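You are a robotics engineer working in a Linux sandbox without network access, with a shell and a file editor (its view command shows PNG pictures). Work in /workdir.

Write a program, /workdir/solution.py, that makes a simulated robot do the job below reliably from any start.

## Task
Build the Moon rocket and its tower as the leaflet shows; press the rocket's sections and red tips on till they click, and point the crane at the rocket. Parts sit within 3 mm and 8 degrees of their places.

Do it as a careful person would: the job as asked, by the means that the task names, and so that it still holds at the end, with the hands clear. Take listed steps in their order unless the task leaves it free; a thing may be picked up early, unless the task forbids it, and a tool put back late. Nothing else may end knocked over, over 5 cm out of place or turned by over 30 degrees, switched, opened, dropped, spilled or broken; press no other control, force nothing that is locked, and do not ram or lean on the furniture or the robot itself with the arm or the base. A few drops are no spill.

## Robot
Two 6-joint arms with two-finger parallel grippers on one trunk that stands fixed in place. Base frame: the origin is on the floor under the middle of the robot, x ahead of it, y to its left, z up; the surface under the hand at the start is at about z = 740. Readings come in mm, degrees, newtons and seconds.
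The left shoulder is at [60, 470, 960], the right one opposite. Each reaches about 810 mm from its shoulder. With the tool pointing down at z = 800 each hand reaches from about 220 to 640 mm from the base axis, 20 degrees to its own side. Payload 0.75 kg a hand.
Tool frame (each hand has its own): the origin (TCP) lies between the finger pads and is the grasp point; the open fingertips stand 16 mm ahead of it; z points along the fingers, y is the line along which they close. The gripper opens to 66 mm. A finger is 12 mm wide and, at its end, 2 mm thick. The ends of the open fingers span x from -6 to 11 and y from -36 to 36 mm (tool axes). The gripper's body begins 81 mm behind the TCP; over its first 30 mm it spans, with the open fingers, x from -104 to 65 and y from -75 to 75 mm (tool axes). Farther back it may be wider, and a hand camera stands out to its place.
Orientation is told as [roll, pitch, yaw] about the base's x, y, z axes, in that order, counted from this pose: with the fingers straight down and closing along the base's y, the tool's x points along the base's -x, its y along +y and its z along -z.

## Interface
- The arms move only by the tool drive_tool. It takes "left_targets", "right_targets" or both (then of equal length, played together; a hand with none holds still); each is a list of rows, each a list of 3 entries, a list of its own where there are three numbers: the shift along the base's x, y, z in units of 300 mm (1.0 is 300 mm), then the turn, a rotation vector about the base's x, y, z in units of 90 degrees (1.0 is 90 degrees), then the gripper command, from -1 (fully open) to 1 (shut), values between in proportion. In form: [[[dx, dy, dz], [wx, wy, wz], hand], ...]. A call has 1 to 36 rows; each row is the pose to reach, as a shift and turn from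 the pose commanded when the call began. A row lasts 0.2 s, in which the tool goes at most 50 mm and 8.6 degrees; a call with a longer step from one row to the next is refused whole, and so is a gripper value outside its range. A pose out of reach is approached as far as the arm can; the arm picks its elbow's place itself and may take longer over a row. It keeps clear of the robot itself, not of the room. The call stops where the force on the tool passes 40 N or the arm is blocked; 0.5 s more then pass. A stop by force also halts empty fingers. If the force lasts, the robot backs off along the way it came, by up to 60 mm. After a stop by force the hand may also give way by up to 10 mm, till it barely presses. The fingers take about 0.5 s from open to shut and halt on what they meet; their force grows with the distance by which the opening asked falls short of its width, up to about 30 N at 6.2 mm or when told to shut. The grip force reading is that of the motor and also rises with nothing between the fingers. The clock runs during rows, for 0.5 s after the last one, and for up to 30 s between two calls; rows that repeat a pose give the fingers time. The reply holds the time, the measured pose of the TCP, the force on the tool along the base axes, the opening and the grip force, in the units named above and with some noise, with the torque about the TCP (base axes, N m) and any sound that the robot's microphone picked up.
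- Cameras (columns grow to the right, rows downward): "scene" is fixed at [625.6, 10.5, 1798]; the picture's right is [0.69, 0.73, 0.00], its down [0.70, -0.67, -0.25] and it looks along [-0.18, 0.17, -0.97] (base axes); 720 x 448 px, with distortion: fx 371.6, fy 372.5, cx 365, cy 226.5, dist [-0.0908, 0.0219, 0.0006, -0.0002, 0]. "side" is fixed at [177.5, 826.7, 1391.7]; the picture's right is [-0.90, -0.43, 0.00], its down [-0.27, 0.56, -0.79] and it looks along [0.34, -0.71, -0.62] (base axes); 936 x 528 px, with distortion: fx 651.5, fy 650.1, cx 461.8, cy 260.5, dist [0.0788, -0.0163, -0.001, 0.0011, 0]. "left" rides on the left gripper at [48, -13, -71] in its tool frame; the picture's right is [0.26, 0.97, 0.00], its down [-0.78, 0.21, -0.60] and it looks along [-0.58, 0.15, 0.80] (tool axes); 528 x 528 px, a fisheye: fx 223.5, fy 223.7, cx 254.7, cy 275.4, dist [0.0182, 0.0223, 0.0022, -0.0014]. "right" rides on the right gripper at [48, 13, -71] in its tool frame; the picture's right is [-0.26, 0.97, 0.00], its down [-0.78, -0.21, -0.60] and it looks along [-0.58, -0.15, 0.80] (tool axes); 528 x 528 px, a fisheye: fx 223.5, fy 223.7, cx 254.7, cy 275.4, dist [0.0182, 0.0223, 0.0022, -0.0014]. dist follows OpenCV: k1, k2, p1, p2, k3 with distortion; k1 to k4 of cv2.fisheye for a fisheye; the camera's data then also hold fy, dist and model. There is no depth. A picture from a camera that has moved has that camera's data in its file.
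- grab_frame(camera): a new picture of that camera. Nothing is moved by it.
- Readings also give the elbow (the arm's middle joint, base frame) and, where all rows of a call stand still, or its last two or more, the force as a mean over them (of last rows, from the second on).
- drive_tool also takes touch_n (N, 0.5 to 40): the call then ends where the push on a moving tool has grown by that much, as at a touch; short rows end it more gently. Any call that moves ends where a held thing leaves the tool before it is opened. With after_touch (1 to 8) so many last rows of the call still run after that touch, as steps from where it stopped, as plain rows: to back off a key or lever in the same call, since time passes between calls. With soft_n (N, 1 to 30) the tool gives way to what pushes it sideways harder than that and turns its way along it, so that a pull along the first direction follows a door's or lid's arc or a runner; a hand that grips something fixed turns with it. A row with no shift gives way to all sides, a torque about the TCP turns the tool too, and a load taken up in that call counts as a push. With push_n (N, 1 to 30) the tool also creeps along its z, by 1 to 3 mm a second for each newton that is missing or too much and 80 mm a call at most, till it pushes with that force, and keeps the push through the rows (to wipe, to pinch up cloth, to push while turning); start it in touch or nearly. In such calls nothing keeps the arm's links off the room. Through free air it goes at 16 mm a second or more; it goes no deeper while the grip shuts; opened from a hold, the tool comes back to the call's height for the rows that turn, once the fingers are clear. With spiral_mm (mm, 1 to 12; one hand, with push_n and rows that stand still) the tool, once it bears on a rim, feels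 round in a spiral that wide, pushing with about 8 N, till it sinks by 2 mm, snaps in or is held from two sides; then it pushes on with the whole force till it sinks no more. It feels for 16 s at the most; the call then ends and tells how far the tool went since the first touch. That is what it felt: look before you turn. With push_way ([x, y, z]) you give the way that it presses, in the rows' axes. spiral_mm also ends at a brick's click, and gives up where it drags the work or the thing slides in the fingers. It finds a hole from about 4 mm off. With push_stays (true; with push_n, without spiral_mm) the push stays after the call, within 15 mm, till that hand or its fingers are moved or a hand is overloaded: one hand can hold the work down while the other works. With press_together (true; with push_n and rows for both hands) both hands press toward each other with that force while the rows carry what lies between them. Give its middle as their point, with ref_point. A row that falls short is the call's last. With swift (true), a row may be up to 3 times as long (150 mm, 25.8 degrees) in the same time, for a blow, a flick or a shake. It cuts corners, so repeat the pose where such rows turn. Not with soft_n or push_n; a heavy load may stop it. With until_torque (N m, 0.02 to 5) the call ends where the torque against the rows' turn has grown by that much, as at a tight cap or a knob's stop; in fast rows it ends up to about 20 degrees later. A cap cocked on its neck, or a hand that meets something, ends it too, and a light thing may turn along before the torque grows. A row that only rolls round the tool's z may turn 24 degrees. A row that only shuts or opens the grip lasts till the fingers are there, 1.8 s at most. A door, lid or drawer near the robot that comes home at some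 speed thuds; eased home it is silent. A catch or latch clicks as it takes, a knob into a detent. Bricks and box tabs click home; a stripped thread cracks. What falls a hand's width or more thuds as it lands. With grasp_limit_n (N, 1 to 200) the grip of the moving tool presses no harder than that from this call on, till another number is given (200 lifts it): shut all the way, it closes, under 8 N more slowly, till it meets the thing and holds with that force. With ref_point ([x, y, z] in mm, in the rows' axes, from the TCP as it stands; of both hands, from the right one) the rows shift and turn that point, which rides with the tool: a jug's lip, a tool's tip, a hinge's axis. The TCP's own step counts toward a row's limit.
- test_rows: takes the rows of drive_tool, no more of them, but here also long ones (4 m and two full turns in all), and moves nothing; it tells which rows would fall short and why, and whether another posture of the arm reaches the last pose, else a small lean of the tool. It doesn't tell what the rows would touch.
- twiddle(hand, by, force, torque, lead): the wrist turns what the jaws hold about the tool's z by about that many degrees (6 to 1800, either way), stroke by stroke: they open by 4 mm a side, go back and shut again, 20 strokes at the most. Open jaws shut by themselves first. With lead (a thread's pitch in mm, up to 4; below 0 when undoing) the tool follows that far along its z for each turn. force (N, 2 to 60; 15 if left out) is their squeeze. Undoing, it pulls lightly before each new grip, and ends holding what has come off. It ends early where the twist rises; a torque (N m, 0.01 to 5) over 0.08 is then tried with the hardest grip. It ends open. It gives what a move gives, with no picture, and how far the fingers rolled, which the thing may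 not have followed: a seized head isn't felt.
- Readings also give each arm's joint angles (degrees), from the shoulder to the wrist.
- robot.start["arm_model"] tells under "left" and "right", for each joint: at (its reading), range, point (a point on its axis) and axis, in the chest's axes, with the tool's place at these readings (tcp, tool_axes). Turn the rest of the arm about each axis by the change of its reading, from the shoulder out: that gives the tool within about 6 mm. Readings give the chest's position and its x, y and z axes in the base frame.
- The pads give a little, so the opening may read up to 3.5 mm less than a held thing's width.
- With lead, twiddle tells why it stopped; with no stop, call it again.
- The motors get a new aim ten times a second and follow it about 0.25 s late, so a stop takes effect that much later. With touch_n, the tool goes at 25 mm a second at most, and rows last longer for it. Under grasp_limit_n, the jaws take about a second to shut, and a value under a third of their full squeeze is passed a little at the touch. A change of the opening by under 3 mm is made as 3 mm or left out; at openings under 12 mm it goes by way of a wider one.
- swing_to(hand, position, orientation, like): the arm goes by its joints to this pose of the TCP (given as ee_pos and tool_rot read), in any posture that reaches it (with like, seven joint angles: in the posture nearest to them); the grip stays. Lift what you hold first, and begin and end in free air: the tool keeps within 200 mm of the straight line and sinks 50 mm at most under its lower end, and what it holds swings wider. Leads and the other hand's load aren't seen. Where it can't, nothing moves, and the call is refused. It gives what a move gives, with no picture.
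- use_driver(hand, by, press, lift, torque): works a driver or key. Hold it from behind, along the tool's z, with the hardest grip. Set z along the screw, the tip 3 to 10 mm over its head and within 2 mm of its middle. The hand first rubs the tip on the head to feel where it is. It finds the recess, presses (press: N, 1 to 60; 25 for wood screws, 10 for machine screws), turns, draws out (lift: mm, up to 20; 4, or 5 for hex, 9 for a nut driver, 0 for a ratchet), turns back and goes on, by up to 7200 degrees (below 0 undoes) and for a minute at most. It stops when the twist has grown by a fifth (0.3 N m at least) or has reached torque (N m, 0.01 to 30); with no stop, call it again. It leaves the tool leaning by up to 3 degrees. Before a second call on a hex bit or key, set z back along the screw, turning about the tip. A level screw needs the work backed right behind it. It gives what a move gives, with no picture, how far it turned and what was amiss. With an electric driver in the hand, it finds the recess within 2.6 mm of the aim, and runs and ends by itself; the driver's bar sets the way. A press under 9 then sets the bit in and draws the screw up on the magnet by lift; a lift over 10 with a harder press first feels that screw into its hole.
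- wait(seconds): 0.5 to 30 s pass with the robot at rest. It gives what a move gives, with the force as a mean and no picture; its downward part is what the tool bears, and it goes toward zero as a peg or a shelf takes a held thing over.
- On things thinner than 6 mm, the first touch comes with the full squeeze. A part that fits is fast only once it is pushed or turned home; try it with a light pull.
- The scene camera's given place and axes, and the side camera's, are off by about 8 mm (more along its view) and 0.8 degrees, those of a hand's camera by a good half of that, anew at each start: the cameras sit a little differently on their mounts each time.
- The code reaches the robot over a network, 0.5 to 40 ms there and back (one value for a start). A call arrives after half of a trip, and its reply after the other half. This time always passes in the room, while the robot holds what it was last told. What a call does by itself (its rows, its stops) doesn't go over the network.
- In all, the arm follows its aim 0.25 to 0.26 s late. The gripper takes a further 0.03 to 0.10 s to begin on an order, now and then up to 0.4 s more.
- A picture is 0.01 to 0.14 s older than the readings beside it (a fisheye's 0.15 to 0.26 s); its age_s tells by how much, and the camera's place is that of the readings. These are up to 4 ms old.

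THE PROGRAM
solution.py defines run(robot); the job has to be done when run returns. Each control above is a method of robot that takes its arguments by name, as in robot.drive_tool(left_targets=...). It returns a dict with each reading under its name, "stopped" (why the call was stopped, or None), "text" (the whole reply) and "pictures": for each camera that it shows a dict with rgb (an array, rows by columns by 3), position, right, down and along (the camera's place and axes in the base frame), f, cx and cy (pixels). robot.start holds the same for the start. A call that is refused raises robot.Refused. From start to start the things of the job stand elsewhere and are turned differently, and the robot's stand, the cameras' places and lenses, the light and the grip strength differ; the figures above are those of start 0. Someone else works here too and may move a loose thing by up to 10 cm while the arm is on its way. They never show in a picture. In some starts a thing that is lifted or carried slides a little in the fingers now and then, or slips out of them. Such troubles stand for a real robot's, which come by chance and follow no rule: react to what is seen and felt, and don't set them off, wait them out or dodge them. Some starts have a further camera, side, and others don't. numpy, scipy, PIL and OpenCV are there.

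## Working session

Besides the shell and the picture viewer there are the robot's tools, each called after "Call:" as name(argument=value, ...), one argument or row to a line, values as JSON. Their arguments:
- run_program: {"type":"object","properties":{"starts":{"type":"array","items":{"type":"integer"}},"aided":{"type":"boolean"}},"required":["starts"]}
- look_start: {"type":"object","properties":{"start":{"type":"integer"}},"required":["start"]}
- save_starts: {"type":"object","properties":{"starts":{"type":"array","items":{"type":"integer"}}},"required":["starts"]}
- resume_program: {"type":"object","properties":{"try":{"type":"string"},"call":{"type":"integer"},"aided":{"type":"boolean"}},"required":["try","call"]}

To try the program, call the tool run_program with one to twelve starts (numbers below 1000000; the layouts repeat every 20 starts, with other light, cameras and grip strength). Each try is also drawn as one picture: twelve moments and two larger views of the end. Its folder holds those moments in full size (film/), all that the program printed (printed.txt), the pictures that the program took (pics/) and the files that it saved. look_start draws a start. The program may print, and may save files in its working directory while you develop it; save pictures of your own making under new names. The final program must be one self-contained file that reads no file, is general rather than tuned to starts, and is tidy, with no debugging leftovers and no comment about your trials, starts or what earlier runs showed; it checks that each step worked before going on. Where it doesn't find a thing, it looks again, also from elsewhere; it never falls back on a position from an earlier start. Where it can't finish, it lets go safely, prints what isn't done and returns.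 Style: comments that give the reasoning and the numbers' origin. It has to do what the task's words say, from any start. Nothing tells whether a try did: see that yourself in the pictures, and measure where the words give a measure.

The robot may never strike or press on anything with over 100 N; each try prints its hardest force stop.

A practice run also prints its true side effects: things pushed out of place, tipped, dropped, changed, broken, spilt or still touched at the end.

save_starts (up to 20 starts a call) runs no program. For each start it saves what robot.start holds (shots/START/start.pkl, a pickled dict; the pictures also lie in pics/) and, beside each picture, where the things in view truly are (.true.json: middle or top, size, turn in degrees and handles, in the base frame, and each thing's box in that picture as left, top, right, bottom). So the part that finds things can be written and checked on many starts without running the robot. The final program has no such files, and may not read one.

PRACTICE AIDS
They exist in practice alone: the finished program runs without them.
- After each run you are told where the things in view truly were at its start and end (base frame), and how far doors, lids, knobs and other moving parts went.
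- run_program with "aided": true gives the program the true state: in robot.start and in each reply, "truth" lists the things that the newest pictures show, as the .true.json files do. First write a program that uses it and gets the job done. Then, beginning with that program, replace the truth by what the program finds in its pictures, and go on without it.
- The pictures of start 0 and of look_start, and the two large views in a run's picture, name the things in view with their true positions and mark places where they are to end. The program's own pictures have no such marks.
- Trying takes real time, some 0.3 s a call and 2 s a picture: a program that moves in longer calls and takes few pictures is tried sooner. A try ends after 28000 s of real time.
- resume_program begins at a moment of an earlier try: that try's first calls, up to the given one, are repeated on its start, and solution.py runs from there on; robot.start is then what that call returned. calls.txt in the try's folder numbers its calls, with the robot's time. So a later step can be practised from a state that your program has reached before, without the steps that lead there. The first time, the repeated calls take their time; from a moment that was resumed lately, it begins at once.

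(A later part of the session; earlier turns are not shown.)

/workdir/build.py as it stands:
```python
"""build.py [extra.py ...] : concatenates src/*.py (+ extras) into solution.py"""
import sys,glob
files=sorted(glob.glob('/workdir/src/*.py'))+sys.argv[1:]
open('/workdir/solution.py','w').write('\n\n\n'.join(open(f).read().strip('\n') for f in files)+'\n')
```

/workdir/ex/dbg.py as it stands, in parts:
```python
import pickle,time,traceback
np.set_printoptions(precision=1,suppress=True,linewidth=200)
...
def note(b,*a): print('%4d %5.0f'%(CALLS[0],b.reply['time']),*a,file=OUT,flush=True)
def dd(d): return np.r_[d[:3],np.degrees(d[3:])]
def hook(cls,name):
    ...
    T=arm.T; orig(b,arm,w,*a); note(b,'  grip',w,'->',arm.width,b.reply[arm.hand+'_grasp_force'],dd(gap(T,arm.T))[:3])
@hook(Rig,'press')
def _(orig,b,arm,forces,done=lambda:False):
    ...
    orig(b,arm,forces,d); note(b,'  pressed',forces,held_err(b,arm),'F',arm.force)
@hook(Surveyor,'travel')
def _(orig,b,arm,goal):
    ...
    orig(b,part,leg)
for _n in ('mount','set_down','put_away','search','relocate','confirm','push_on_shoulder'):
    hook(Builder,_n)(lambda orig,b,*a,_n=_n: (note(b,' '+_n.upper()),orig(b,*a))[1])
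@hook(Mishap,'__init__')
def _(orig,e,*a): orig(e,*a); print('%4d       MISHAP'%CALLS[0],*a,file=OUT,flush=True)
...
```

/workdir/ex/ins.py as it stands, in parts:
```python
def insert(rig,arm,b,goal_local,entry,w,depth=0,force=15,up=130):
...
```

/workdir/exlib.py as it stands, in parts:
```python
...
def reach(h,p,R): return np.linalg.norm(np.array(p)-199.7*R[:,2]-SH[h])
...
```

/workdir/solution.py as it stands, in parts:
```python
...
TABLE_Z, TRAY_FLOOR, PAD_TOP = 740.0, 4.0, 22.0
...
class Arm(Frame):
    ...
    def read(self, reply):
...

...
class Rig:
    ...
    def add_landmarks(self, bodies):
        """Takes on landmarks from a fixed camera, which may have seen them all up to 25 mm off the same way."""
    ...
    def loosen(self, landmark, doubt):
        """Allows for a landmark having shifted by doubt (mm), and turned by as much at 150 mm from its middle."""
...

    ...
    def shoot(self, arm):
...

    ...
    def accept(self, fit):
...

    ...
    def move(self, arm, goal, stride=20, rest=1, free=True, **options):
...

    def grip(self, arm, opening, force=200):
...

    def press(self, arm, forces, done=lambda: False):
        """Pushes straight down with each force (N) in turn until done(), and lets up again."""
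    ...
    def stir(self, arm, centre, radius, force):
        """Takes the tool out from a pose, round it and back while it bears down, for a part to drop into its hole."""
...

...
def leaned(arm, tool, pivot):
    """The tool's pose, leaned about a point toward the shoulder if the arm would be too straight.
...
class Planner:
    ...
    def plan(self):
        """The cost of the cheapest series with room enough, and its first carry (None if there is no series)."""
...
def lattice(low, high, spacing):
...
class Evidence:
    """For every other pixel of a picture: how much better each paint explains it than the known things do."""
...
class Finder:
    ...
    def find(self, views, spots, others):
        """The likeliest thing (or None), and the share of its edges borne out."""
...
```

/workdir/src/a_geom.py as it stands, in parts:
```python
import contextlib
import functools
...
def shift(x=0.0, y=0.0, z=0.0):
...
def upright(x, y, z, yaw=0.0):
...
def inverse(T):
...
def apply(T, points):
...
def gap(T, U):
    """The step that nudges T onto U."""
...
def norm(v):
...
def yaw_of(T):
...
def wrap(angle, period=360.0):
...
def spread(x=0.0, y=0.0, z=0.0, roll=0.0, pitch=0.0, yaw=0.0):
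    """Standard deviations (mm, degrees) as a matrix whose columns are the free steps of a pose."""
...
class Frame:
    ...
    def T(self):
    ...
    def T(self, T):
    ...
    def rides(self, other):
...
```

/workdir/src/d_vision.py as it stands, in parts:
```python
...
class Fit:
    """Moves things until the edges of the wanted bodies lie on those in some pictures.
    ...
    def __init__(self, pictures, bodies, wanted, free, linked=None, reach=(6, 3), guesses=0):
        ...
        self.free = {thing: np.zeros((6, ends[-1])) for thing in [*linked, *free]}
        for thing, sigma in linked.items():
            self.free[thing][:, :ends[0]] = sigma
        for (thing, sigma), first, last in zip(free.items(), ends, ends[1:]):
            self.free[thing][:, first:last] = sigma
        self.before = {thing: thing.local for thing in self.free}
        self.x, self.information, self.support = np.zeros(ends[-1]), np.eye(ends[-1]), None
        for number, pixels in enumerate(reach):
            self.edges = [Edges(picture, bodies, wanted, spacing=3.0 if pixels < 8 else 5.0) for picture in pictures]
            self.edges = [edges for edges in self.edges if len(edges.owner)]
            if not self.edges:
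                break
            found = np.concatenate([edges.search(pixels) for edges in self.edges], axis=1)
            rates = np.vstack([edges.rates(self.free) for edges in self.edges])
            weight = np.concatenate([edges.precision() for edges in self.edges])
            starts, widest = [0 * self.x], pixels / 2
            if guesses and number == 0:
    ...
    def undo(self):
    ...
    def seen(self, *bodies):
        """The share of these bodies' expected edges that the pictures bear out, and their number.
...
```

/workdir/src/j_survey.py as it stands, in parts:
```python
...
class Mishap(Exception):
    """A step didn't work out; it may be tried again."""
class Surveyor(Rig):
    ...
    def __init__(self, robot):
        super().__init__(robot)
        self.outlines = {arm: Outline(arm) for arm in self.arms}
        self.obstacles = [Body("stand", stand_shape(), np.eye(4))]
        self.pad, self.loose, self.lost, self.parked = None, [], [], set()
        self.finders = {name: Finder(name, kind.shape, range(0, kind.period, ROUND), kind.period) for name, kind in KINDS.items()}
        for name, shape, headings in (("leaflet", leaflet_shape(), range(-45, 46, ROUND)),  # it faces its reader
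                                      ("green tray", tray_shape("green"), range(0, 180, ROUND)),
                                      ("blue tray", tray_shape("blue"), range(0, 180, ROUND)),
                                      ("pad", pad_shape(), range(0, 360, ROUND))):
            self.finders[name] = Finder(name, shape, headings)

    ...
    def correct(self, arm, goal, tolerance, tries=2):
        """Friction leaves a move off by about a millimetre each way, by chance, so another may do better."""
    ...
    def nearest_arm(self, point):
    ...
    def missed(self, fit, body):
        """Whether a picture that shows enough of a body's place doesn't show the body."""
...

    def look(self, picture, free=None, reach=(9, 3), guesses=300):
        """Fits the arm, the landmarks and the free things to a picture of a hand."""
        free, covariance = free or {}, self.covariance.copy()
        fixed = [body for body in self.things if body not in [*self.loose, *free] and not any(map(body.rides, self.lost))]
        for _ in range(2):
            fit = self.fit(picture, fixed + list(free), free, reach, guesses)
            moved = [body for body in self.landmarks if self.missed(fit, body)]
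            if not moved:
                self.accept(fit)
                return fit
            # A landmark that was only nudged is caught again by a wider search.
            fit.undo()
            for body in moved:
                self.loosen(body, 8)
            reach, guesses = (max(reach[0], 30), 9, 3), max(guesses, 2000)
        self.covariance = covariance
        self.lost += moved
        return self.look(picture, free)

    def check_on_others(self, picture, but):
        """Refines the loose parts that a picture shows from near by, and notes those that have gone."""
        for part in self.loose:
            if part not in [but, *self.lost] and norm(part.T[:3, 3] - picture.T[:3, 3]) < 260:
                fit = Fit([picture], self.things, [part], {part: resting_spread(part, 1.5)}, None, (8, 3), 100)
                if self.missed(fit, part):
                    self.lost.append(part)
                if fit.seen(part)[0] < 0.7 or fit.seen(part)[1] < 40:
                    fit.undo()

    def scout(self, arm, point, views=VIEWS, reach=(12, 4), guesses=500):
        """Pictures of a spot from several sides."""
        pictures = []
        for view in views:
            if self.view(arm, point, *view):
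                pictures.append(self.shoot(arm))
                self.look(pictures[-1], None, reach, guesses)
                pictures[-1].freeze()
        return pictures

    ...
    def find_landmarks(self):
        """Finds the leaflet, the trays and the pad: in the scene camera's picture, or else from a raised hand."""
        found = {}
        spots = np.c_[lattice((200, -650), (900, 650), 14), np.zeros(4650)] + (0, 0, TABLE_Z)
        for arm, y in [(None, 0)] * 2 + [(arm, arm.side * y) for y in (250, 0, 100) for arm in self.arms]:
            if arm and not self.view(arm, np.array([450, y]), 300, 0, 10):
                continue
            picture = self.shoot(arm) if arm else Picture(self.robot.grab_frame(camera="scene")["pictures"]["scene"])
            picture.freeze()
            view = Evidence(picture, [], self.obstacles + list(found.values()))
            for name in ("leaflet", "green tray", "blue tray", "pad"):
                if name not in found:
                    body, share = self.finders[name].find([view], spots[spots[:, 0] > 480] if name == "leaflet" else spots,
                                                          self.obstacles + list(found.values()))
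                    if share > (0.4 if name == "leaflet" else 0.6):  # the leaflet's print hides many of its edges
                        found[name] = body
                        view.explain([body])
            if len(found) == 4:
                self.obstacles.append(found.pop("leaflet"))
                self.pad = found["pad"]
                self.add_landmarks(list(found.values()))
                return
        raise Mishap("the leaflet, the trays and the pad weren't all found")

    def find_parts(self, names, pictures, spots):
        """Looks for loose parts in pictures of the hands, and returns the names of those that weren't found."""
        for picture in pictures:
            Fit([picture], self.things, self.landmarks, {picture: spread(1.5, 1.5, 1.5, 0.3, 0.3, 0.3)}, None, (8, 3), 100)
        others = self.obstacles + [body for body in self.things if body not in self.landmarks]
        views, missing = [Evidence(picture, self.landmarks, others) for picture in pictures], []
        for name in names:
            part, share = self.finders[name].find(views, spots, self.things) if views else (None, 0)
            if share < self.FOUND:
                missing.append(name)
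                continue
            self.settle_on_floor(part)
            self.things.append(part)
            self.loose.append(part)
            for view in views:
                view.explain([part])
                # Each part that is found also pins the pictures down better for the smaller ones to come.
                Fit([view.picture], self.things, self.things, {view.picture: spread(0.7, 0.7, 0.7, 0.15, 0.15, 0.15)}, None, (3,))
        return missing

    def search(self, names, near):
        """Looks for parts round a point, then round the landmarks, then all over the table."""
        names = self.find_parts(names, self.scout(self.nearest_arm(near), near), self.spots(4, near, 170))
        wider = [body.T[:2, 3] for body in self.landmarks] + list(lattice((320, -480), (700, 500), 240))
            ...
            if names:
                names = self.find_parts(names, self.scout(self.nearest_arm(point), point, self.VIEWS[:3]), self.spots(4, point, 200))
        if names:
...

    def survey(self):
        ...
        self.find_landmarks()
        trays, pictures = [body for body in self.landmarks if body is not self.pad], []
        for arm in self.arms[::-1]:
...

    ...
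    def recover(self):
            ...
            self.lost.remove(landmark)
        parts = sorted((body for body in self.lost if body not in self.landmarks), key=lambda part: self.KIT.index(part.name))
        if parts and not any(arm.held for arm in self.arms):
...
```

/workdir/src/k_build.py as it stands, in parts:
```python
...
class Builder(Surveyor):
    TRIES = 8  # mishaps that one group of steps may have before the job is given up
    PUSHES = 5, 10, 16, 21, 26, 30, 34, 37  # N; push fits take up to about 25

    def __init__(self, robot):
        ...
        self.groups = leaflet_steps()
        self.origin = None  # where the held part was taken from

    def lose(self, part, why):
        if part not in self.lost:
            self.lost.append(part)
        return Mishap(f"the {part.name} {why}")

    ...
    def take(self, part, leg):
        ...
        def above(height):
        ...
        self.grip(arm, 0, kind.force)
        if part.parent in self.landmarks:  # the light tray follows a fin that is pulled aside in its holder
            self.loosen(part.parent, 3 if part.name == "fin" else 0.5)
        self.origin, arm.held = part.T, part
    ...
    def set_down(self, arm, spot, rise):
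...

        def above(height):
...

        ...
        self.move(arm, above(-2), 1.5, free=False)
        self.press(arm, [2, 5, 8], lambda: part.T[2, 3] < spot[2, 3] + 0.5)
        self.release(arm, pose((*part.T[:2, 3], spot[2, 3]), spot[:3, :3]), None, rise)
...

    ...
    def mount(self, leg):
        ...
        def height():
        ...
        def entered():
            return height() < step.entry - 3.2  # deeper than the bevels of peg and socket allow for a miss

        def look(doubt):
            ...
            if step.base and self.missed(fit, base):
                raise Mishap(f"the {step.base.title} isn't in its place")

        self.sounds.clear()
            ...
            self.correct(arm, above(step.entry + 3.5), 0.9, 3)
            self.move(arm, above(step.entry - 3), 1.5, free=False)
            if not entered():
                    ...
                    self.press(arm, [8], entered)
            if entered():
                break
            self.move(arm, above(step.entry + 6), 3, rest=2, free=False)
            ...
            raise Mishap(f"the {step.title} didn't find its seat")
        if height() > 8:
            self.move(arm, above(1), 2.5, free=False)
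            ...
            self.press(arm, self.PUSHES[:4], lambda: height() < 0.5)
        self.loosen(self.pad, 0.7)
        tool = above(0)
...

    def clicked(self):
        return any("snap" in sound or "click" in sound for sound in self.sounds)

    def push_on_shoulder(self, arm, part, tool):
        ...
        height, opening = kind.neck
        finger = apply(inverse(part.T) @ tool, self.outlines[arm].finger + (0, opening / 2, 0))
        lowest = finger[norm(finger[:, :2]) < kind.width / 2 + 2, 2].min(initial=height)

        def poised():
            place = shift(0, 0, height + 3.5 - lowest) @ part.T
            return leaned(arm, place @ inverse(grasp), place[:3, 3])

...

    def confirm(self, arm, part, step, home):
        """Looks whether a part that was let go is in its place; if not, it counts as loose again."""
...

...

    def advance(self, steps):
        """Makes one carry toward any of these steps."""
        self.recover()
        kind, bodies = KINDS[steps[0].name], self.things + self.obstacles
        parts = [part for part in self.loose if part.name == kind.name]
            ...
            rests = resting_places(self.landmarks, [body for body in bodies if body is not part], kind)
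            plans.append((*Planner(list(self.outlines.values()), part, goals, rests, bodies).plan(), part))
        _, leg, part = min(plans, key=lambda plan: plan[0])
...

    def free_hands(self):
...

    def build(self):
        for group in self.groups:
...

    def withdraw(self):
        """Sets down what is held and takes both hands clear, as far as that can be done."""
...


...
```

```bash
cd /workdir && cat > ed.py <<'E'
def sub(f,a,b):
    s=open('/workdir/'+f).read(); assert s.count(a)==1,(f,a,s.count(a)); open('/workdir/'+f,'w').write(s.replace(a,b))
def between(f,a,b,new):
    """replaces from a up to (not including) b; b=None: to the end"""
    s=open('/workdir/'+f).read(); assert s.count(a)==1,(f,a,s.count(a)); i=s.index(a); j=len(s) if b is None else s.index(b,i+1); open('/workdir/'+f,'w').write(s[:i]+new+s[j:])
E
python - <<'E'
from ed import *
sub('src/d_vision.py','spacing=3.0 if pixels < 8 else 5.0) for picture in pictures]','spacing=3.0 if pixels < 8 else 5.0) for picture in pictures if wanted]')
J='src/j_survey.py'
sub(J,'self.pad, self.loose, self.lost, self.parked = None, [], [], set()','self.pad, self.trays, self.loose, self.lost, self.parked = None, [], [], [], set()')
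between(J,'    def look(self','    def check_on_others','''    def look(self, picture, free=None, reach=(9, 3), guesses=300, without=()):
        """Fits the arm, the landmarks and the free things to a picture of a hand.

        A tray that doesn't fit is just left out, since each part on it is looked for by itself."""
        free, covariance = free or {}, self.covariance.copy()
        fixed = [body for body in self.things
                 if body not in [*self.loose, *free, *without] and not any(map(body.rides, self.lost))]
        fit = self.fit(picture, fixed + list(free), free, reach, guesses)
        if self.missed(fit, self.pad):  # if it was only nudged, a wider search catches it again
            fit.undo()
            self.loosen(self.pad, 8)
            fit = self.fit(picture, fixed + list(free), free, (max(reach[0], 30), 9, 3), max(guesses, 2000))
        moved = [body for body in self.landmarks if self.missed(fit, body)]
        if not moved:
            self.accept(fit)
            return fit
        fit.undo()
        self.covariance = covariance
        if self.pad in moved:
            self.lost.append(self.pad)
        return self.look(picture, free, reach, guesses, [*without, *moved])

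''')
sub(J,'''    def scout(self, arm, point, views=VIEWS, reach=(12, 4), guesses=500):''','''    def scout(self, arm, point, views=VIEWS, reach=(12, 4), guesses=500, without=()):''')
sub(J,'self.look(pictures[-1], None, reach, guesses)','self.look(pictures[-1], None, reach, guesses, without)')
sub(J,'''        spots = np.c_[lattice((200, -650), (900, 650), 14), np.zeros(4650)] + (0, 0, TABLE_Z)
''','''        spots = np.insert(lattice((200, -650), (900, 650), 14), 2, TABLE_Z, axis=1)
''')
sub(J,'''                self.obstacles.append(found.pop("leaflet"))
                self.pad = found["pad"]
                self.add_landmarks(list(found.values()))
''','''                self.obstacles.append(found["leaflet"])
                self.pad, self.trays = found["pad"], [found["green tray"], found["blue tray"]]
                self.add_landmarks([*self.trays, self.pad])
''')
between(J,'    def find_parts(self','        others = self.obstacles','''    def align(self, pictures):
        """Makes the trays and some pictures agree, since parts are told by how they differ from their ground."""
        play = spread(1.5, 1.5, 1.5, 0.3, 0.3, 0.3)
        for tray in self.trays:
            near = [picture for picture in pictures if norm(picture.T[:2, 3] - tray.T[:2, 3]) < 230]
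            fit = Fit(near, self.things, [tray], {tray: spread(10, 10, yaw=3), **dict.fromkeys(near, play)}, None, (30, 9, 3), 2000)
            if self.missed(fit, tray):
                fit.undo()
                self.relocate(tray, near)
            self.loosen(tray, 2)
        for picture in pictures:
            Fit([picture], self.things, self.landmarks, {picture: play}, None, (8, 3), 100)

    def find_parts(self, names, pictures, spots):
        """Looks for loose parts at spots in pictures of the hands, and returns the names of those that weren't found."""
''')
between(J,'    def search(self, names','        wider =','''    def search_round(self, names, point, views, radius):
        pictures = self.scout(self.nearest_arm(point), point, views)
        self.align(pictures)
        return self.find_parts(names, pictures, self.spots(4, point, radius))

    def search(self, names, near):
        """Looks for parts round a point, then round the landmarks, then all over the table."""
        names = self.search_round(names, near, self.VIEWS, 170)
''')
sub(J,'names = self.find_parts(names, self.scout(self.nearest_arm(point), point, self.VIEWS[:3]), self.spots(4, point, 200))','names = self.search_round(names, point, self.VIEWS[:3], 200)')
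between(J,'        trays, pictures = [body','        parts = sorted((body','''        pictures, middle = [], self.pad.T[:3, 3]
        for arm in self.arms[::-1]:
            # Until the arm is calibrated, its readings and the landmarks may together be 45 px off.
            # So wide a search could take a far tray's plain edges for others, so trays count only from near by.
            self.scout(arm, middle, [(240, 0, 10)], (48, 14, 4), 4000, self.trays)
            pictures += self.scout(arm, middle, [(210, 35, 25), (210, -35, 20)], (24, 9, 3), 2000, self.trays)
            for tray, other in itertools.permutations(self.trays):
                if self.nearest_arm(tray.T[:3, 3]) is arm:
                    pictures += self.scout(arm, tray.T[:3, 3], self.VIEWS, (24, 9, 3), 2000, [other])
        self.recover()
        self.align(pictures)
        spots = self.spots(4)
        missing = self.find_parts(self.KIT, pictures, spots[spots[:, 2] == TABLE_Z + TRAY_FLOOR])
        if missing:
            self.search(missing, self.trays[0].T[:3, 3])

    def relocate(self, landmark, pictures):
        """Finds a tray or the pad that was moved, if it can; what stands on it goes along."""
        grounds = [body for body in self.landmarks if body is not landmark]
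        others = [body for body in self.things + self.obstacles if not body.rides(landmark)]
        views = [Evidence(picture, grounds, others, [landmark]) for picture in pictures]
        spots = self.spots(8, landmark.T[:3, 3], 140) * (1, 1, 0) + (0, 0, TABLE_Z)
        body, share = self.finders[landmark.name].find(views, spots, others) if views else (None, 0)
        if share > self.FOUND:
            # A tray looks the same either way round, and a shove doesn't turn it so far.
            landmark.T = upright(*body.T[:3, 3], yaw_of(landmark.T) + wrap(yaw_of(body.T) - yaw_of(landmark.T), 180))
            self.loosen(landmark, 3)
        return share > self.FOUND

    def recover(self):
        """Searches for whatever is lost. A part can be searched for only with empty hands."""
        if self.pad in self.lost:
            middle = self.pad.T[:3, 3]
            if not self.relocate(self.pad, self.scout(self.nearest_arm(middle), middle, ((260, 0, 10), (230, -40, 10), (230, 40, 10)))):
                raise Mishap("the pad isn't to be found")
            self.lost.remove(self.pad)
''')
sub(J,'parts = sorted((body for body in self.lost if body not in self.landmarks), key=lambda part: self.KIT.index(part.name))','parts = sorted(self.lost, key=lambda part: self.KIT.index(part.name))')

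K='src/k_build.py'
sub(K,'''    PUSHES = 5, 10, 16, 21, 26, 30, 34, 37  # N; push fits take up to about 25
''','''    HARDEST = 36  # N; push fits take up to about 25, and the joints' friction some more
''')
sub(K,'''        self.origin = None  # where the held part was taken from
''','''        self.origin = None  # where the held part was taken from
        self.shaken = False  # whether there is a sign that something built has come apart

    def heard(self, *words):
        return any(word in sound for word in words for sound in self.sounds)
''')
sub(K,'''        if part.parent in self.landmarks:  # the light tray follows a fin that is pulled aside in its holder
            self.loosen(part.parent, 3 if part.name == "fin" else 0.5)''','''        if part.parent in self.trays:  # the light tray follows a part that the fingers pull aside, above all a fin
            self.loosen(part.parent, 3 if part.name == "fin" else 1.5)''')
sub(K,'self.press(arm, [2, 5, 8], lambda: part.T[2, 3] < spot[2, 3] + 0.5)','self.press(arm, above(0), 8, lambda: part.T[2, 3] < spot[2, 3] + 1)')
sub(K,'''            return height() < step.entry - 3.2  # deeper than the bevels of peg and socket allow for a miss
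''','''            # That is deeper than the bevels of peg and socket allow for a miss. A catch holds a part up to 4 mm high.
            return height() < max(step.entry - 3.2, 4.1)
''')
sub(K,'''                raise Mishap(f"the {step.base.title} isn't in its place")
''','''                self.shaken = True
                raise Mishap(f"the {step.base.title} isn't in its place")
''')
between(K,'            self.move(arm, above(step.entry - 3), 1.5','            if entered():\n                break','''            self.move(arm, above(step.entry - 6), 1.5, free=False)
            self.press(arm, above(0), 8, entered)
            for radius in radii:
                if not entered():
                    self.stir(arm, above(step.entry - 1), radius, 6)
                    self.press(arm, above(0), 8, entered)
''')
between(K,'        if height() > 8:','        self.loosen(self.pad, 0.7)','''        if height() > 4.1:
            self.move(arm, above(0), 2.5, free=False)
        if step.clicks:
            # A hand that sinks past the seat without a click is sliding down the part.
            self.press(arm, above(0), self.HARDEST, lambda: self.clicked() or height() < -2.5)
        else:  # these fits are loose: what is left of the way, the part slides by its own weight
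            self.press(arm, above(0), 16, lambda: height() < 2.5)
''')
sub(K,'''        return any("snap" in sound or "click" in sound for sound in self.sounds)''','''        return self.heard("snap", "click")''')
between(K,'        def poised():','    def confirm','''        grasp = inverse(part.T) @ tool

        def poised():
            place = shift(0, 0, height + 3.5 - lowest) @ part.T
            return leaned(arm, place @ grasp, place[:3, 3])

        self.move(arm, poised(), 5, rest=2)
        self.look(self.shoot(arm), {part: spread(0.5, 0.5, 0.5)})
        self.correct(arm, poised(), 1.2, 3)
        self.grip(arm, opening, kind.force - 3)
        self.press(arm, poised(), self.HARDEST, lambda: self.clicked() or arm.T[2, 3] < poised()[2, 3] - 11)
        self.grip(arm, kind.opening)

''')
sub(K,'''        finger = apply(inverse(part.T) @ tool, self.outlines[arm].finger + (0, opening / 2, 0))
        lowest = finger[norm(finger[:, :2]) < kind.width / 2 + 2, 2].min(initial=height)

        grasp = inverse(part.T) @ tool
''','''        grasp = inverse(part.T) @ tool
        finger = apply(grasp, self.outlines[arm].finger + (0, opening / 2, 0))
        lowest = finger[norm(finger[:, :2]) < kind.width / 2 + 2, 2].min(initial=height)
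''')
sub(K,'''    def advance(self, steps):
        """Makes one carry toward any of these steps."""
        self.recover()
''','''    def audit(self):
        """Looks the built parts over. One that is gone counts as loose again, and so does what stood on it."""
        middle = self.pad.T[:3, 3]
        pictures = self.scout(self.nearest_arm(middle), middle, ((330, -30, 25), (330, 30, 25)))
        self.shaken, gone = False, []
        self.sounds.clear()
        for step in itertools.chain(*self.groups):
            if step.part and self.pad not in self.lost:
                fit = Fit(pictures, self.things, [step.part], {step.part: spread(1, 1, 1)}, None, (5, 3))
                fit.undo()
                if self.missed(fit, step.part) or step.base in gone:
                    gone.append(step)
                    self.loose.append(step.part)
                    self.lost.append(step.part)
                    step.part = None
        if self.lost and (gone or self.pad in self.lost):
            self.shaken = self.pad in self.lost
            raise Mishap(f"the {gone[0].title if gone else 'pad'} isn't in its place any more")

    def advance(self, steps, chance):
        """Makes one carry toward any of these steps."""
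''')
sub(K,'goals, rests, bodies).plan(), part))','goals, rests, bodies, chance).plan(), part))')
between(K,'    def build(self):','    def withdraw','''    def due(self):
        """The steps that may come next."""
        return next(filter(None, ([step for step in group if step.part is None] for group in self.groups)), [])

    def build(self):
        mishaps = collections.Counter()
        while True:
            task = self.due()[0].title if self.due() else "last look"
            try:
                self.free_hands()
                self.recover()
                if self.shaken or self.heard("thud") or not self.due():
                    self.audit()
                if not self.due():
                    return
                self.advance(self.due(), 0.4 * max(mishaps[task] - 1, 0))
            except (Mishap, self.robot.Refused) as mishap:
                mishaps[task] += 1
                if mishaps[task] == self.TRIES:
                    raise
                print(f"Trying again: {mishap}.")

''')
sub('src/a_geom.py','import contextlib','import collections\nimport contextlib')
between('ex/dbg.py',"@hook(Rig,'press')","@hook(Surveyor,'travel')","""@hook(Rig,'bear')
def _(orig,b,arm,line,f):
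    orig(b,arm,line,f); L=b.line; note(b,'    bear %d trim'%f,(line-L)[:2,3],'off',dd(gap(L,arm.T)),'F',arm.force,'w',arm.width)
@hook(Rig,'press')
def _(orig,b,arm,line,most,done):
    b.line=line; orig(b,arm,line,most,done)
""")
sub('ex/dbg.py',"'push_on_shoulder'):","'push_on_shoulder','audit'):")
sub('ex/dbg.py',"@hook(Mishap,'__init__')","""@hook(Surveyor,'align')
def _(orig,b,pics):
    P=[x.T for x in b.trays]; orig(b,pics); note(b,' ALIGN',*[dd(gap(p,x.T))[[0,1,5]] for p,x in zip(P,b.trays)])
@hook(Surveyor,'missed')
def _(orig,b,fit,body):
    r=orig(b,fit,body)
    if r or (sys._getframe(2).f_code.co_name=='audit'): note(b,'    missed' if r else '    audit',body.name,'%.2f/%d'%fit.seen(body))
    return r
@hook(Mishap,'__init__')""")
sub('ex/dbg.py','import pickle,time,traceback','import pickle,time,traceback,sys')
E
python build.py ex/dbg.py && python -c "import ast;ast.parse(open('solution.py').read())"; python -m pyflakes solution.py 2>&1 | head
```

```text
python3.13: No module named pyflakes
```

Call:
run_program(
  starts=[43,45,26,27],
)

```text
start 43: the program ran to its end; ended at 1172 s after 675 calls; force stops 0; side effects: none; picture: runs/028_start43/film.png
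truly, at the start (base frame, mm): launch pad middle [405.0, -68.0, 758.0], turned 90.0 degrees; tail section middle [389.0, 308.0, 765.0], turned -91.0 degrees; red tail fin middle [281.0, 300.0, 761.0], turned -91.0 degrees; red tail fin middle [279.0, 205.0, 761.0], turned -91.0 degrees; red tail fin middle [323.0, 299.0, 761.0], turned -91.0 degrees; red tail fin middle [321.0, 204.0, 761.0], turned -91.0 degrees; strap-on booster middle [483.0, 231.0, 797.0], turned -91.0 degrees; tower section middle [485.0, -330.0, 800.0], turned -90.0 degrees; strap-on booster middle [481.0, 171.0, 797.0], turned -91.0 degrees; tower section middle [485.0, -390.0, 800.0], turned -90.0 degrees; yellow crane middle [395.0, -389.0, 759.0], turned -80.0 degrees; first stage middle [481.0, 306.0, 788.0], turned -91.0 degrees; black interstage ring middle [298.0, -253.0, 756.0], turned -90.0 degrees; second stage middle [482.0, -253.0, 776.0], turned -90.0 degrees; third stage middle [390.0, -245.0, 767.0], turned -90.0 degrees; silver capsule middle [298.0, -327.0, 761.0], turned -90.0 degrees
truly, at the end (base frame, mm): launch pad middle [405.0, -68.0, 758.0], turned 90.0 degrees; tail section middle [405.0, -28.0, 783.0], turned 135.0 degrees; red tail fin middle [434.0, 1.0, 779.0], turned 46.0 degrees; red tail fin middle [376.0, -57.0, 779.0], turned -135.0 degrees; red tail fin middle [376.0, 1.0, 779.0], turned 135.0 degrees; red tail fin middle [435.0, -57.0, 779.0], turned -44.0 degrees; strap-on booster middle [405.0, 17.0, 815.0], turned -138.0 degrees; tower section middle [405.0, -143.0, 918.0], turned -90.0 degrees; strap-on booster middle [405.0, -72.0, 815.0], turned -134.0 degrees; tower section middle [405.0, -143.0, 818.0], turned -180.0 degrees; yellow crane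 middle [405.0, -119.0, 977.0], turned 90.0 degrees; first stage middle [405.0, -28.0, 841.0], turned -81.0 degrees; black interstage ring middle [405.0, -28.0, 889.0], turned -170.0 degrees; second stage middle [405.0, -28.0, 925.0], turned -14.0 degrees; third stage middle [405.0, -28.0, 972.0], turned 154.0 degrees; silver capsule middle [405.0, -28.0, 1005.0], turned 136.0 degrees
Trying again: something near the ring has been moved.
Trying again: the lower tower section isn't home.
Trying again: there is no room on the way.
Trying again: there is no room on the way.
The rocket and its tower are built.

start 45: the program ran to its end; ended at 576 s after 298 calls; force stops 0; side effects: none; picture: runs/028_start45/film.png
truly, at the start (base frame, mm): launch pad middle [413.0, -48.0, 758.0], turned -120.0 degrees; tail section middle [435.0, 301.0, 765.0], turned -88.0 degrees; red tail fin middle [328.0, 286.0, 761.0], turned -88.0 degrees; red tail fin middle [331.0, 191.0, 761.0], turned -88.0 degrees; red tail fin middle [370.0, 287.0, 761.0], turned -88.0 degrees; red tail fin middle [373.0, 193.0, 761.0], turned -88.0 degrees; strap-on booster middle [533.0, 230.0, 797.0], turned -88.0 degrees; tower section middle [535.0, -330.0, 800.0], turned -90.0 degrees; strap-on booster middle [535.0, 170.0, 797.0], turned -88.0 degrees; tower section middle [535.0, -390.0, 800.0], turned -90.0 degrees; yellow crane middle [435.0, -353.0, 759.0], turned -90.0 degrees; first stage middle [527.0, 304.0, 788.0], turned -88.0 degrees; black interstage ring middle [348.0, -253.0, 756.0], turned -90.0 degrees; second stage middle [532.0, -253.0, 776.0], turned -90.0 degrees; third stage middle [440.0, -245.0, 767.0], turned -90.0 degrees; silver capsule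 middle [348.0, -327.0, 761.0], turned -90.0 degrees
truly, at the end (base frame, mm): launch pad middle [413.0, -48.0, 758.0], turned -120.0 degrees; tail section middle [393.0, -83.0, 783.0], turned -165.0 degrees; red tail fin middle [432.0, -73.0, 779.0], turned 15.0 degrees; red tail fin middle [353.0, -93.0, 779.0], turned -165.0 degrees; red tail fin middle [382.0, -44.0, 779.0], turned 105.0 degrees; red tail fin middle [403.0, -123.0, 779.0], turned -75.0 degrees; strap-on booster middle [415.0, -44.0, 815.0], turned -172.0 degrees; tower section middle [535.0, -330.0, 800.0], turned -90.0 degrees; strap-on booster middle [371.0, -121.0, 815.0], turned -124.0 degrees; tower section middle [535.0, -390.0, 800.0], turned -90.0 degrees; yellow crane middle [435.0, -353.0, 759.0], turned -90.0 degrees; first stage middle [393.0, -83.0, 841.0], turned -32.0 degrees; black interstage ring middle [348.0, -253.0, 756.0], turned -90.0 degrees; second stage middle [532.0, -253.0, 776.0], turned -90.0 degrees; third stage middle [440.0, -245.0, 767.0], turned -90.0 degrees; silver capsule middle [348.0, -327.0, 761.0], turned -90.0 degrees
Trying again: it found no way there; nothing moved.
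Trying again: row 1 steps farther than a row can; nothing moved.
Trying again: row 1 steps farther than a row can; nothing moved.
Trying again: row 1 steps farther than a row can; nothing moved.
Trying again: row 1 steps farther than a row can; nothing moved.
Trying again: row 1 steps farther than a row can; nothing moved.
Trying again: row 1 steps farther than a row can; nothing moved.
Giving up: row 1 steps farther than a row can; nothing moved.
Not done: red tip, red tip, black ring, second stage, third stage, capsule, escape tower, lower tower section, upper tower section, crane

start 26: the program ran to its end; ended at 1622 s after 869 calls; force stops 0; side effects: none; picture: runs/028_start26/film.png
truly, at the start (base frame, mm): launch pad middle [427.0, 81.0, 758.0], turned 11.0 degrees; tail section middle [440.0, 395.0, 765.0], turned -90.0 degrees; red tail fin middle [332.0, 384.0, 761.0], turned -90.0 degrees; red tail fin middle [332.0, 289.0, 761.0], turned -90.0 degrees; red tail fin middle [374.0, 384.0, 761.0], turned -90.0 degrees; red tail fin middle [374.0, 289.0, 761.0], turned -90.0 degrees; strap-on booster middle [535.0, 320.0, 797.0], turned -90.0 degrees; tower section middle [535.0, -230.0, 800.0], turned -90.0 degrees; strap-on booster middle [535.0, 260.0, 797.0], turned -90.0 degrees; tower section middle [535.0, -290.0, 800.0], turned -90.0 degrees; yellow crane middle [442.0, -259.0, 759.0], turned -5.0 degrees; first stage middle [532.0, 395.0, 788.0], turned -90.0 degrees; black interstage ring middle [348.0, -153.0, 756.0], turned -90.0 degrees; second stage middle [532.0, -153.0, 776.0], turned -90.0 degrees; third stage middle [440.0, -145.0, 767.0], turned -90.0 degrees; silver capsule middle [348.0, -227.0,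 761.0], turned -90.0 degrees
truly, at the end (base frame, mm): launch pad middle [427.0, 81.0, 758.0], turned 11.0 degrees; tail section middle [466.0, 89.0, 783.0], turned -123.0 degrees; red tail fin middle [444.0, 54.0, 779.0], turned -122.0 degrees; red tail fin middle [489.0, 123.0, 779.0], turned 57.0 degrees; red tail fin middle [432.0, 111.0, 779.0], turned 146.0 degrees; red tail fin middle [500.0, 66.0, 779.0], turned -33.0 degrees; strap-on booster middle [423.0, 80.0, 815.0], turned -56.0 degrees; tower section middle [353.0, 66.0, 818.0], turned 12.0 degrees; strap-on booster middle [510.0, 98.0, 815.0], turned -51.0 degrees; tower section middle [353.0, 65.0, 918.0], turned -78.0 degrees; yellow crane middle [377.0, 70.0, 977.0], turned 12.0 degrees; first stage middle [466.0, 89.0, 841.0], turned -124.0 degrees; black interstage ring middle [466.0, 89.0, 889.0], turned 148.0 degrees; second stage middle [466.0, 89.0, 925.0], turned 36.0 degrees; third stage middle [466.0, 89.0, 972.0], turned 25.0 degrees; silver capsule middle [466.0, 89.0, 1005.0], turned 60.0 degrees
Trying again: the ring isn't where it was.
Trying again: the ring has shifted in the fingers.
Trying again: the pad has been moved.
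Trying again: the pad has been moved.
Trying again: the pad isn't to be found.
The rocket and its tower are built.

start 27: the program ran to its end; ended at 2479 s after 1095 calls; force stops 0; side effects: none; picture: runs/028_start27/film.png
truly, at the start (base frame, mm): launch pad middle [478.0, -27.0, 758.0], turned -122.0 degrees; tail section middle [440.0, 295.0, 765.0], turned -90.0 degrees; red tail fin middle [332.0, 284.0, 761.0], turned -90.0 degrees; red tail fin middle [332.0, 189.0, 761.0], turned -90.0 degrees; red tail fin middle [374.0, 284.0, 761.0], turned -90.0 degrees; red tail fin middle [374.0, 189.0, 761.0], turned -90.0 degrees; strap-on booster middle [535.0, 220.0, 797.0], turned -90.0 degrees; tower section middle [542.0, -336.0, 800.0], turned -96.0 degrees; strap-on booster middle [535.0, 160.0, 797.0], turned -90.0 degrees; tower section middle [536.0, -396.0, 800.0], turned -96.0 degrees; yellow crane middle [440.0, -348.0, 759.0], turned -96.0 degrees; first stage middle [532.0, 295.0, 788.0], turned -90.0 degrees; black interstage ring middle [363.0, -240.0, 756.0], turned -96.0 degrees; second stage middle [546.0, -259.0, 776.0], turned -96.0 degrees; third stage middle [456.0, -242.0, 767.0], turned -96.0 degrees; silver capsule middle [356.0, -314.0, 761.0], turned -96.0 degrees
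truly, at the end (base frame, mm): launch pad middle [478.0, -26.0, 758.0], turned -122.0 degrees; tail section middle [457.0, -60.0, 783.0], turned -77.0 degrees; red tail fin middle [466.0, -100.0, 779.0], turned -77.0 degrees; red tail fin middle [447.0, -20.0, 779.0], turned 104.0 degrees; red tail fin middle [497.0, -51.0, 779.0], turned 13.0 degrees; red tail fin middle [417.0, -70.0, 779.0], turned -166.0 degrees; strap-on booster middle [433.0, -98.0, 815.0], turned -119.0 degrees; tower section middle [542.0, -336.0, 800.0], turned -96.0 degrees; strap-on booster middle [480.0, -22.0, 815.0], turned 175.0 degrees; tower section middle [536.0, -396.0, 800.0], turned -96.0 degrees; yellow crane middle [440.0, -348.0, 759.0], turned -96.0 degrees; first stage middle [457.0, -60.0, 841.0], turned -34.0 degrees; black interstage ring middle [457.0, -60.0, 889.0], turned -140.0 degrees; second stage middle [457.0, -60.0, 925.0], turned -15.0 degrees; third stage middle [457.0, -60.0, 972.0], turned -148.0 degrees; silver capsule middle [457.0, -60.0, 1004.0], turned 175.0 degrees
Trying again: the fin isn't home.
Trying again: the escape tower isn't home.
Trying again: the escape isn't where it was.
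Trying again: the escape can't be brought to its place by either hand.
Trying again: the escape is nowhere to be seen.
Trying again: the escape can't be brought to its place by either hand.
Trying again: the escape is nowhere to be seen.
Trying again: the escape is nowhere to be seen.
Giving up: the escape is nowhere to be seen.
Not done: escape tower, lower tower section, upper tower section, crane
```

```bash
cd /workdir; cat > pr.py <<'E'
"""per part: presses as force(height|stray)"""
import re,sys
for run in sys.argv[2:]:
    print('==',run); cur=None; out=[]
    for l in open(f'runs/{run}/log.txt'):
        if 'TAKE' in l:
            if cur: out.append(cur)
            w=l.split(); cur=w[0]+' '+w[3]+re.search(r'tilt (\S+)',l).group(1)+('' if 'to [' not in l else '(relay)')+':'
        elif cur is None: continue
        elif 'heard' in l: cur+=' <%s>'%re.search(r'heard[^\']*',l).group(0)[7:30]
        elif 'stopped' in l: cur+=' STOP'
        elif 'PUSH_ON' in l: cur+=' SH'
        elif 'MISHAP' in l: cur+=' MISHAP'
        elif 'stir' in l: cur+=' s'
        elif 'bear' in l:
            m=re.search(r'bear (\d+).*off \[([^\]]*)\]',l); p=[float(x) for x in m.group(2).split()]
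            if len(cur)<330: cur+=' %s(%.1f|%.1f)'%(m.group(1),p[2],(p[0]**2+p[1]**2)**.5)
    out.append(cur)
    for c in out:
        if c and re.search(sys.argv[1],c) and not c.endswith(':'): print(c)
E
python pr.py . 028_start43 028_start26; grep -h -c pop runs/028*/log.txt; grep -h real runs/028*/log.txt
```

```text
== 028_start43
34 tail24: 4(3.1|0.7) 4(3.1|0.7) 4(3.0|0.7) 8(1.2|0.6) 0(1.3|0.4)
56 fin12: 4(35.7|0.4) 8(34.5|1.7) 8(31.7|2.0) 8(28.1|2.0) 0(28.2|0.6) 4(2.9|0.4) 8(2.9|0.4) 12(2.7|0.7) 16(2.3|0.9) 8(2.4|1.2) 0(2.5|0.4)
88 fin24: 4(1.3|1.2) 0(1.6|1.2)
172 first24: 4(5.0|0.6) 0(4.9|0.7) 4(2.1|0.1) 8(1.8|0.1) 12(1.6|0.5) 16(1.8|1.1) 16(1.8|1.1) 16(1.7|1.0) 20(1.6|0.6) <snap> 24(0.6|0.8) 16(0.6|0.7) 8(0.6|0.4) 0(0.7|0.4)
203 booster12: 4(10.1|0.4) 8(8.9|0.8) 8(6.1|1.6) 0(6.2|1.2)
246 tip90: 4(2.3|1.3) 4(2.3|1.1) 4(1.9|0.8) 8(1.4|0.7) 12(0.8|0.4) 16(0.4|0.1) <snap> 20(-1.2|0.4) 12(-1.2|0.4) 4(-1.0|0.6) 0(-0.5|0.6)
276 tip34: 4(5.7|0.9) 4(5.7|1.2) 4(5.8|1.6) 8(5.7|0.5) 0(5.6|1.6) 4(4.4|0.6) 8(4.1|0.2) 12(2.1|2.5) 12(-2.7|3.3) 4(-2.1|0.9) 0(-1.2|0.7) SH 4(1.1|0.5) 8(1.0|1.0) 8(1.0|1.2) 8(1.0|1.6) 12(0.9|0.2) 16(0.8|0.4) 20(0.7|0.1) <snap> 24(-0.6|0.1) 16(-0.5|0.6) 8(-0.4|0.3) 0(0.1|1.5)
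330 ring12: MISHAP
341 ring12: 4(7.9|0.2) 8(3.9|1.9) 0(4.1|0.4) 4(2.6|0.6) 8(2.3|0.4) 12(2.2|0.2) 16(2.1|0.4) <snap> 20(1.2|0.8) 12(1.3|0.8) 4(1.4|0.9) 0(1.5|0.8)
373 second12: 4(2.3|0.6) 8(2.1|0.5) 12(2.2|0.2) 16(2.1|0.4) 20(1.9|0.8) 20(1.9|0.9) 20(1.9|0.9) 24(1.7|0.4) <snap> 28(0.8|0.5) 20(0.9|0.3) 12(1.0|0.2) 4(1.2|0.6) 0(1.3|0.6)
407 third-24: 4(3.1|1.3) 4(3.0|1.2) 4(2.9|1.0) 8(2.3|0.5) 12(2.1|1.0) 12(2.1|1.0) 12(2.1|0.9) 16(2.0|0.7) <snap> 20(0.9|0.8) 12(1.0|0.6) 4(1.2|0.3) 0(1.2|0.3)
440 capsule-24: 4(6.3|2.5) 4(3.8|1.7) 0(5.7|1.1) 4(3.3|1.2) 4(3.3|1.1) 4(3.3|1.3) 8(3.3|1.8) 8(3.3|1.3) 8(3.3|1.1) 12(3.2|1.1) 12(3.1|0.9) 12(3.1|0.9) 16(3.0|1.1) 16(3.0|1.0) 16(3.0|0.9) 20(2.9|1.1) 20(2.9|1.0) 20(2.9|1.0) <pop, snap> 24(2.7|0.8) <snap> 16(2.2|1.5) 8(2.2|1.2) 0(2.4|1.2)
488 escape-34: 4(4.5|1.6) 4(4.4|2.3) 4(4.7|1.8) 8(4.4|0.6) 0(5.0|0.6) 4(4.1|0.9) 4(4.1|1.0) 4(4.1|0.9) 8(3.8|1.3) 0(4.3|1.7) s 4(4.2|1.1) 4(4.1|1.2) 4(4.1|1.6) 8(4.5|0.4) <snap> 12(3.0|0.9) 4(3.2|1.4) 0(3.3|1.6)
533 tower0: 4(2.8|1.3) 4(2.8|1.4) 4(2.7|1.3) 8(1.5|1.4) 0(1.9|1.3) MISHAP
561 tower0: MISHAP
577 tower0: MISHAP
595 tower-12: 4(2.9|1.1) 4(2.9|1.0) 4(2.9|0.8) 8(2.7|0.9) 8(2.7|0.9) 8(2.7|1.0) 12(2.6|1.0) 12(2.6|0.9) 12(2.6|1.0) 16(2.5|0.8) 16(2.5|0.8) 16(2.5|0.7) 8(2.8|0.8) 0(2.8|0.9)
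== 028_start26
92 tail0: 4(2.8|0.5) 8(1.6|0.6) 0(3.4|0.9)
170 fin0: 4(35.5|2.4) 4(32.9|2.8) 4(33.5|2.3) 8(28.6|2.2) 0(28.5|0.4)
193 first12: 4(5.5|1.0) 0(5.6|1.2) 4(1.1|0.4) 8(1.0|0.4) 12(0.8|0.6) 16(0.7|0.7) 20(0.4|0.8) 20(0.3|0.8) 20(0.3|0.7) <snap> 24(-0.8|0.9) 16(-0.7|0.8) 8(-0.6|0.8) 0(-0.4|1.1)
249 booster12: 4(11.0|1.2) 4(10.9|1.2) 4(8.7|1.3) 0(9.7|2.1) 4(12.7|0.8) 4(12.4|0.4) 8(11.5|1.8) 8(11.1|1.8) 8(11.0|1.7) 0(10.6|1.7) s
285 tip0: 4(2.3|0.5) 8(1.6|0.8) 8(1.5|0.5) 12(1.0|0.4) 16(-0.8|1.3) 16(-1.4|1.2) 16(-1.5|0.6) 20(-1.5|0.7) 20(-1.5|0.7) 20(-1.5|0.9) 24(-1.6|0.7) 24(-1.6|0.7) 24(-1.7|0.7) 28(-1.7|0.5) 32(-1.8|0.6) 36(-1.9|0.5) 28(-1.7|0.8) 20(-1.5|0.6) 12(-1.3|0.8) 4(-1.0|1.0) 0(-0.8|0.9) SH 4(5.0|1.0) 4(4.6|1.1) 4(5.3|0.4) 8(1.8|0.4) <snap> 12(3.3|1.5)
334 tip12: 4(1.9|0.4) 8(0.9|1.3) 8(0.9|1.3) 8(0.9|0.8) 12(0.7|0.3) 16(-1.5|0.5) 20(-4.9|0.6) 12(-5.0|0.3) 4(-4.8|0.9) 0(-4.4|0.5) SH STOP 4(6.7|2.7) 4(8.1|1.1) 4(9.8|1.6) 8(12.3|3.4) 8(20.6|0.6) 8(26.2|0.7) 12(26.6|1.0) 12(27.0|0.9) 12(26.9|0.6) 16(23.3|0.5) 20(10.6|3.6) 20(0.8|0.4) 24(-0.0|1.3) 24(-0.2|0.8) 24(-0.3|0.6) <snap> 28(-1.6|1.2) STOP
393 ring34: MISHAP
407 ring43: MISHAP
430 ring24: 4(6.1|0.9) 4(5.9|1.0) 4(5.7|1.2) 8(2.8|1.0) 0(2.6|0.9) 4(1.8|0.5) 8(1.8|0.6) 12(1.7|1.1) 12(1.6|0.9) 12(1.6|0.9) 16(0.5|0.9) 16(-0.3|0.7) 20(-0.5|0.2) 24(-9.8|1.6) 16(-9.9|0.5) 8(-9.7|0.5) 0(-9.3|1.5) SH 4(0.6|1.3) 4(0.6|1.3) 4(0.4|1.0) 8(-0.6|0.8) 8(-1.4|0.8) 8(-1.7|0.8) 12(-2.8|0.4) 16(-3.1|0.6) 20(-3.4|0.5) <snap>
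488 second49: MISHAP 4(1.1|1.7) 4(1.1|0.7) 4(1.1|0.8) 8(1.1|0.9) 8(1.1|1.1) 8(1.1|1.1) 0(2.2|2.5)
524 second34: 4(2.5|1.1) 4(2.5|1.1) 4(2.4|1.1) 8(2.2|0.7) 12(2.0|0.7) 12(1.9|0.3) 16(1.7|0.3) 20(1.6|0.5) <snap> 24(0.4|0.4) 16(0.5|0.3) 8(0.6|0.3) 0(1.0|1.3)
556 third49: 4(8.7|0.9) 4(9.0|1.7) 4(9.1|1.8) 8(9.0|1.3) 8(8.8|0.6) 0(8.9|0.6) 4(8.5|0.6) 8(8.1|1.4) 8(8.0|1.5) 8(8.1|1.9) 0(10.5|0.6) s 4(8.1|1.3) 4(8.0|1.4) 4(7.9|1.4) 8(7.8|1.6) 8(7.8|1.6) 8(7.8|1.6) 0(7.8|0.7) s 4(7.8|0.5) 8(7.7|1.5) 8(7.7|1.6) 8(7.7|1.7) 0(10.0|0.9) 4(7.4|1.0) 4(7.5|1.7) 4(7.6|2.1) 8(7.4|0.5) 0(7.5|0.8) s 4(7.5|0.7) s SH STOP <snap, pop> <snap>
668 capsule54: 4(1.5|1.0) 4(1.8|1.0) 4(2.1|0.7) 8(1.2|1.1) 8(1.3|0.7) 12(1.0|0.5) 16(0.3|0.6) 20(-0.5|0.2) <snap> 24(-3.6|0.6) 16(-3.8|0.4) 8(-3.7|0.2) 0(-3.5|0.5)
707 escape54: 4(1.9|0.8) 4(1.9|0.8) 4(2.0|0.9) 8(1.8|1.0) 8(2.1|0.9) 8(2.1|0.5) 12(1.7|1.2) 12(1.7|1.7) 12(1.7|0.6) 16(-4.2|2.0) 8(-4.1|0.7) 0(-4.0|0.7) SH 4(-0.4|0.5) 8(-0.7|1.0) 8(-0.7|2.0) 8(-0.6|0.6) 12(-0.8|0.8) 12(-0.8|0.4) <snap> 16(-2.1|0.3) 8(-1.9|0.6) 0(-1.7|2.2)
753 tower24: MISHAP 4(1.5|1.0) 4(1.5|1.0) 4(1.5|0.8) 8(1.2|0.9) 8(1.2|0.9) 8(1.2|1.0) 0(1.4|1.5) MISHAP
815 tower34: 4(2.4|0.3) 0(2.5|0.2)
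1
0
1
0
real 1805 cpu 142
real 2165 cpu 286
real 1302 cpu 114
real 537 cpu 66
```

```bash
cd /workdir && grep -n "MISHAP\|!!" runs/028_start45/log.txt | head -20; awk '/TAKE tip/{f=1} f' runs/028_start45/log.txt | cut -c1-200 | head -30; tail -12 runs/028_start45/calls.txt | cut -c1-260
```

```text
249: 216         !! ['heard: snap']
331: 289         !! ['left hand out of reach, approached as far as the arm can: row 18 (row 18: joint 5 at its end (1 is at the shoulder); short by 16.0 mm and 2.0 degrees)']
 288   568 TAKE tip [439. 231. 744.] lean 0 left tilt -34 grip [ 0.  0. 13.] to red tip
 289         !! ['left hand out of reach, approached as far as the arm can: row 18 (row 18: joint 5 at its end (1 is at the shoulder); short by 16.0 mm and 2.0 degrees)']
 289   572 TAKE tip [439. 231. 744.] lean 0 left tilt -34 grip [ 0.  0. 13.] to red tip
 289   572 TAKE tip [439. 231. 744.] lean 0 left tilt 34 grip [ 0.  0. 13.] to red tip
 289   572 TAKE tip [442. 170. 744.] lean 0 left tilt -24 grip [ 0.  0. 13.] to red tip
 289   572 TAKE tip [439. 231. 744.] lean 0 left tilt -24 grip [ 0.  0. 13.] to red tip
 289   572 TAKE tip [442. 170. 744.] lean 0 left tilt -24 grip [ 0.  0. 13.] to red tip
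 289   572 TAKE tip [442. 170. 744.] lean 0 left tilt 43 grip [ 0.  0. 13.] to red tip
 289   572 TAKE tip [439. 231. 744.] lean 0 left tilt 54 grip [ 0.  0. 13.] to red tip
real 537 cpu 66
278 547.9 s grab_frame
279 549.8 s drive_tool
280 549.8 s grab_frame
281 551.1 s drive_tool
282 552.0 s drive_tool
283 554.1 s drive_tool
284 555.4 s drive_tool
285 556.7 s drive_tool
286 559.5 s drive_tool
287 559.5 s grab_frame
288 567.5 s drive_tool
289 571.8 s drive_tool
```

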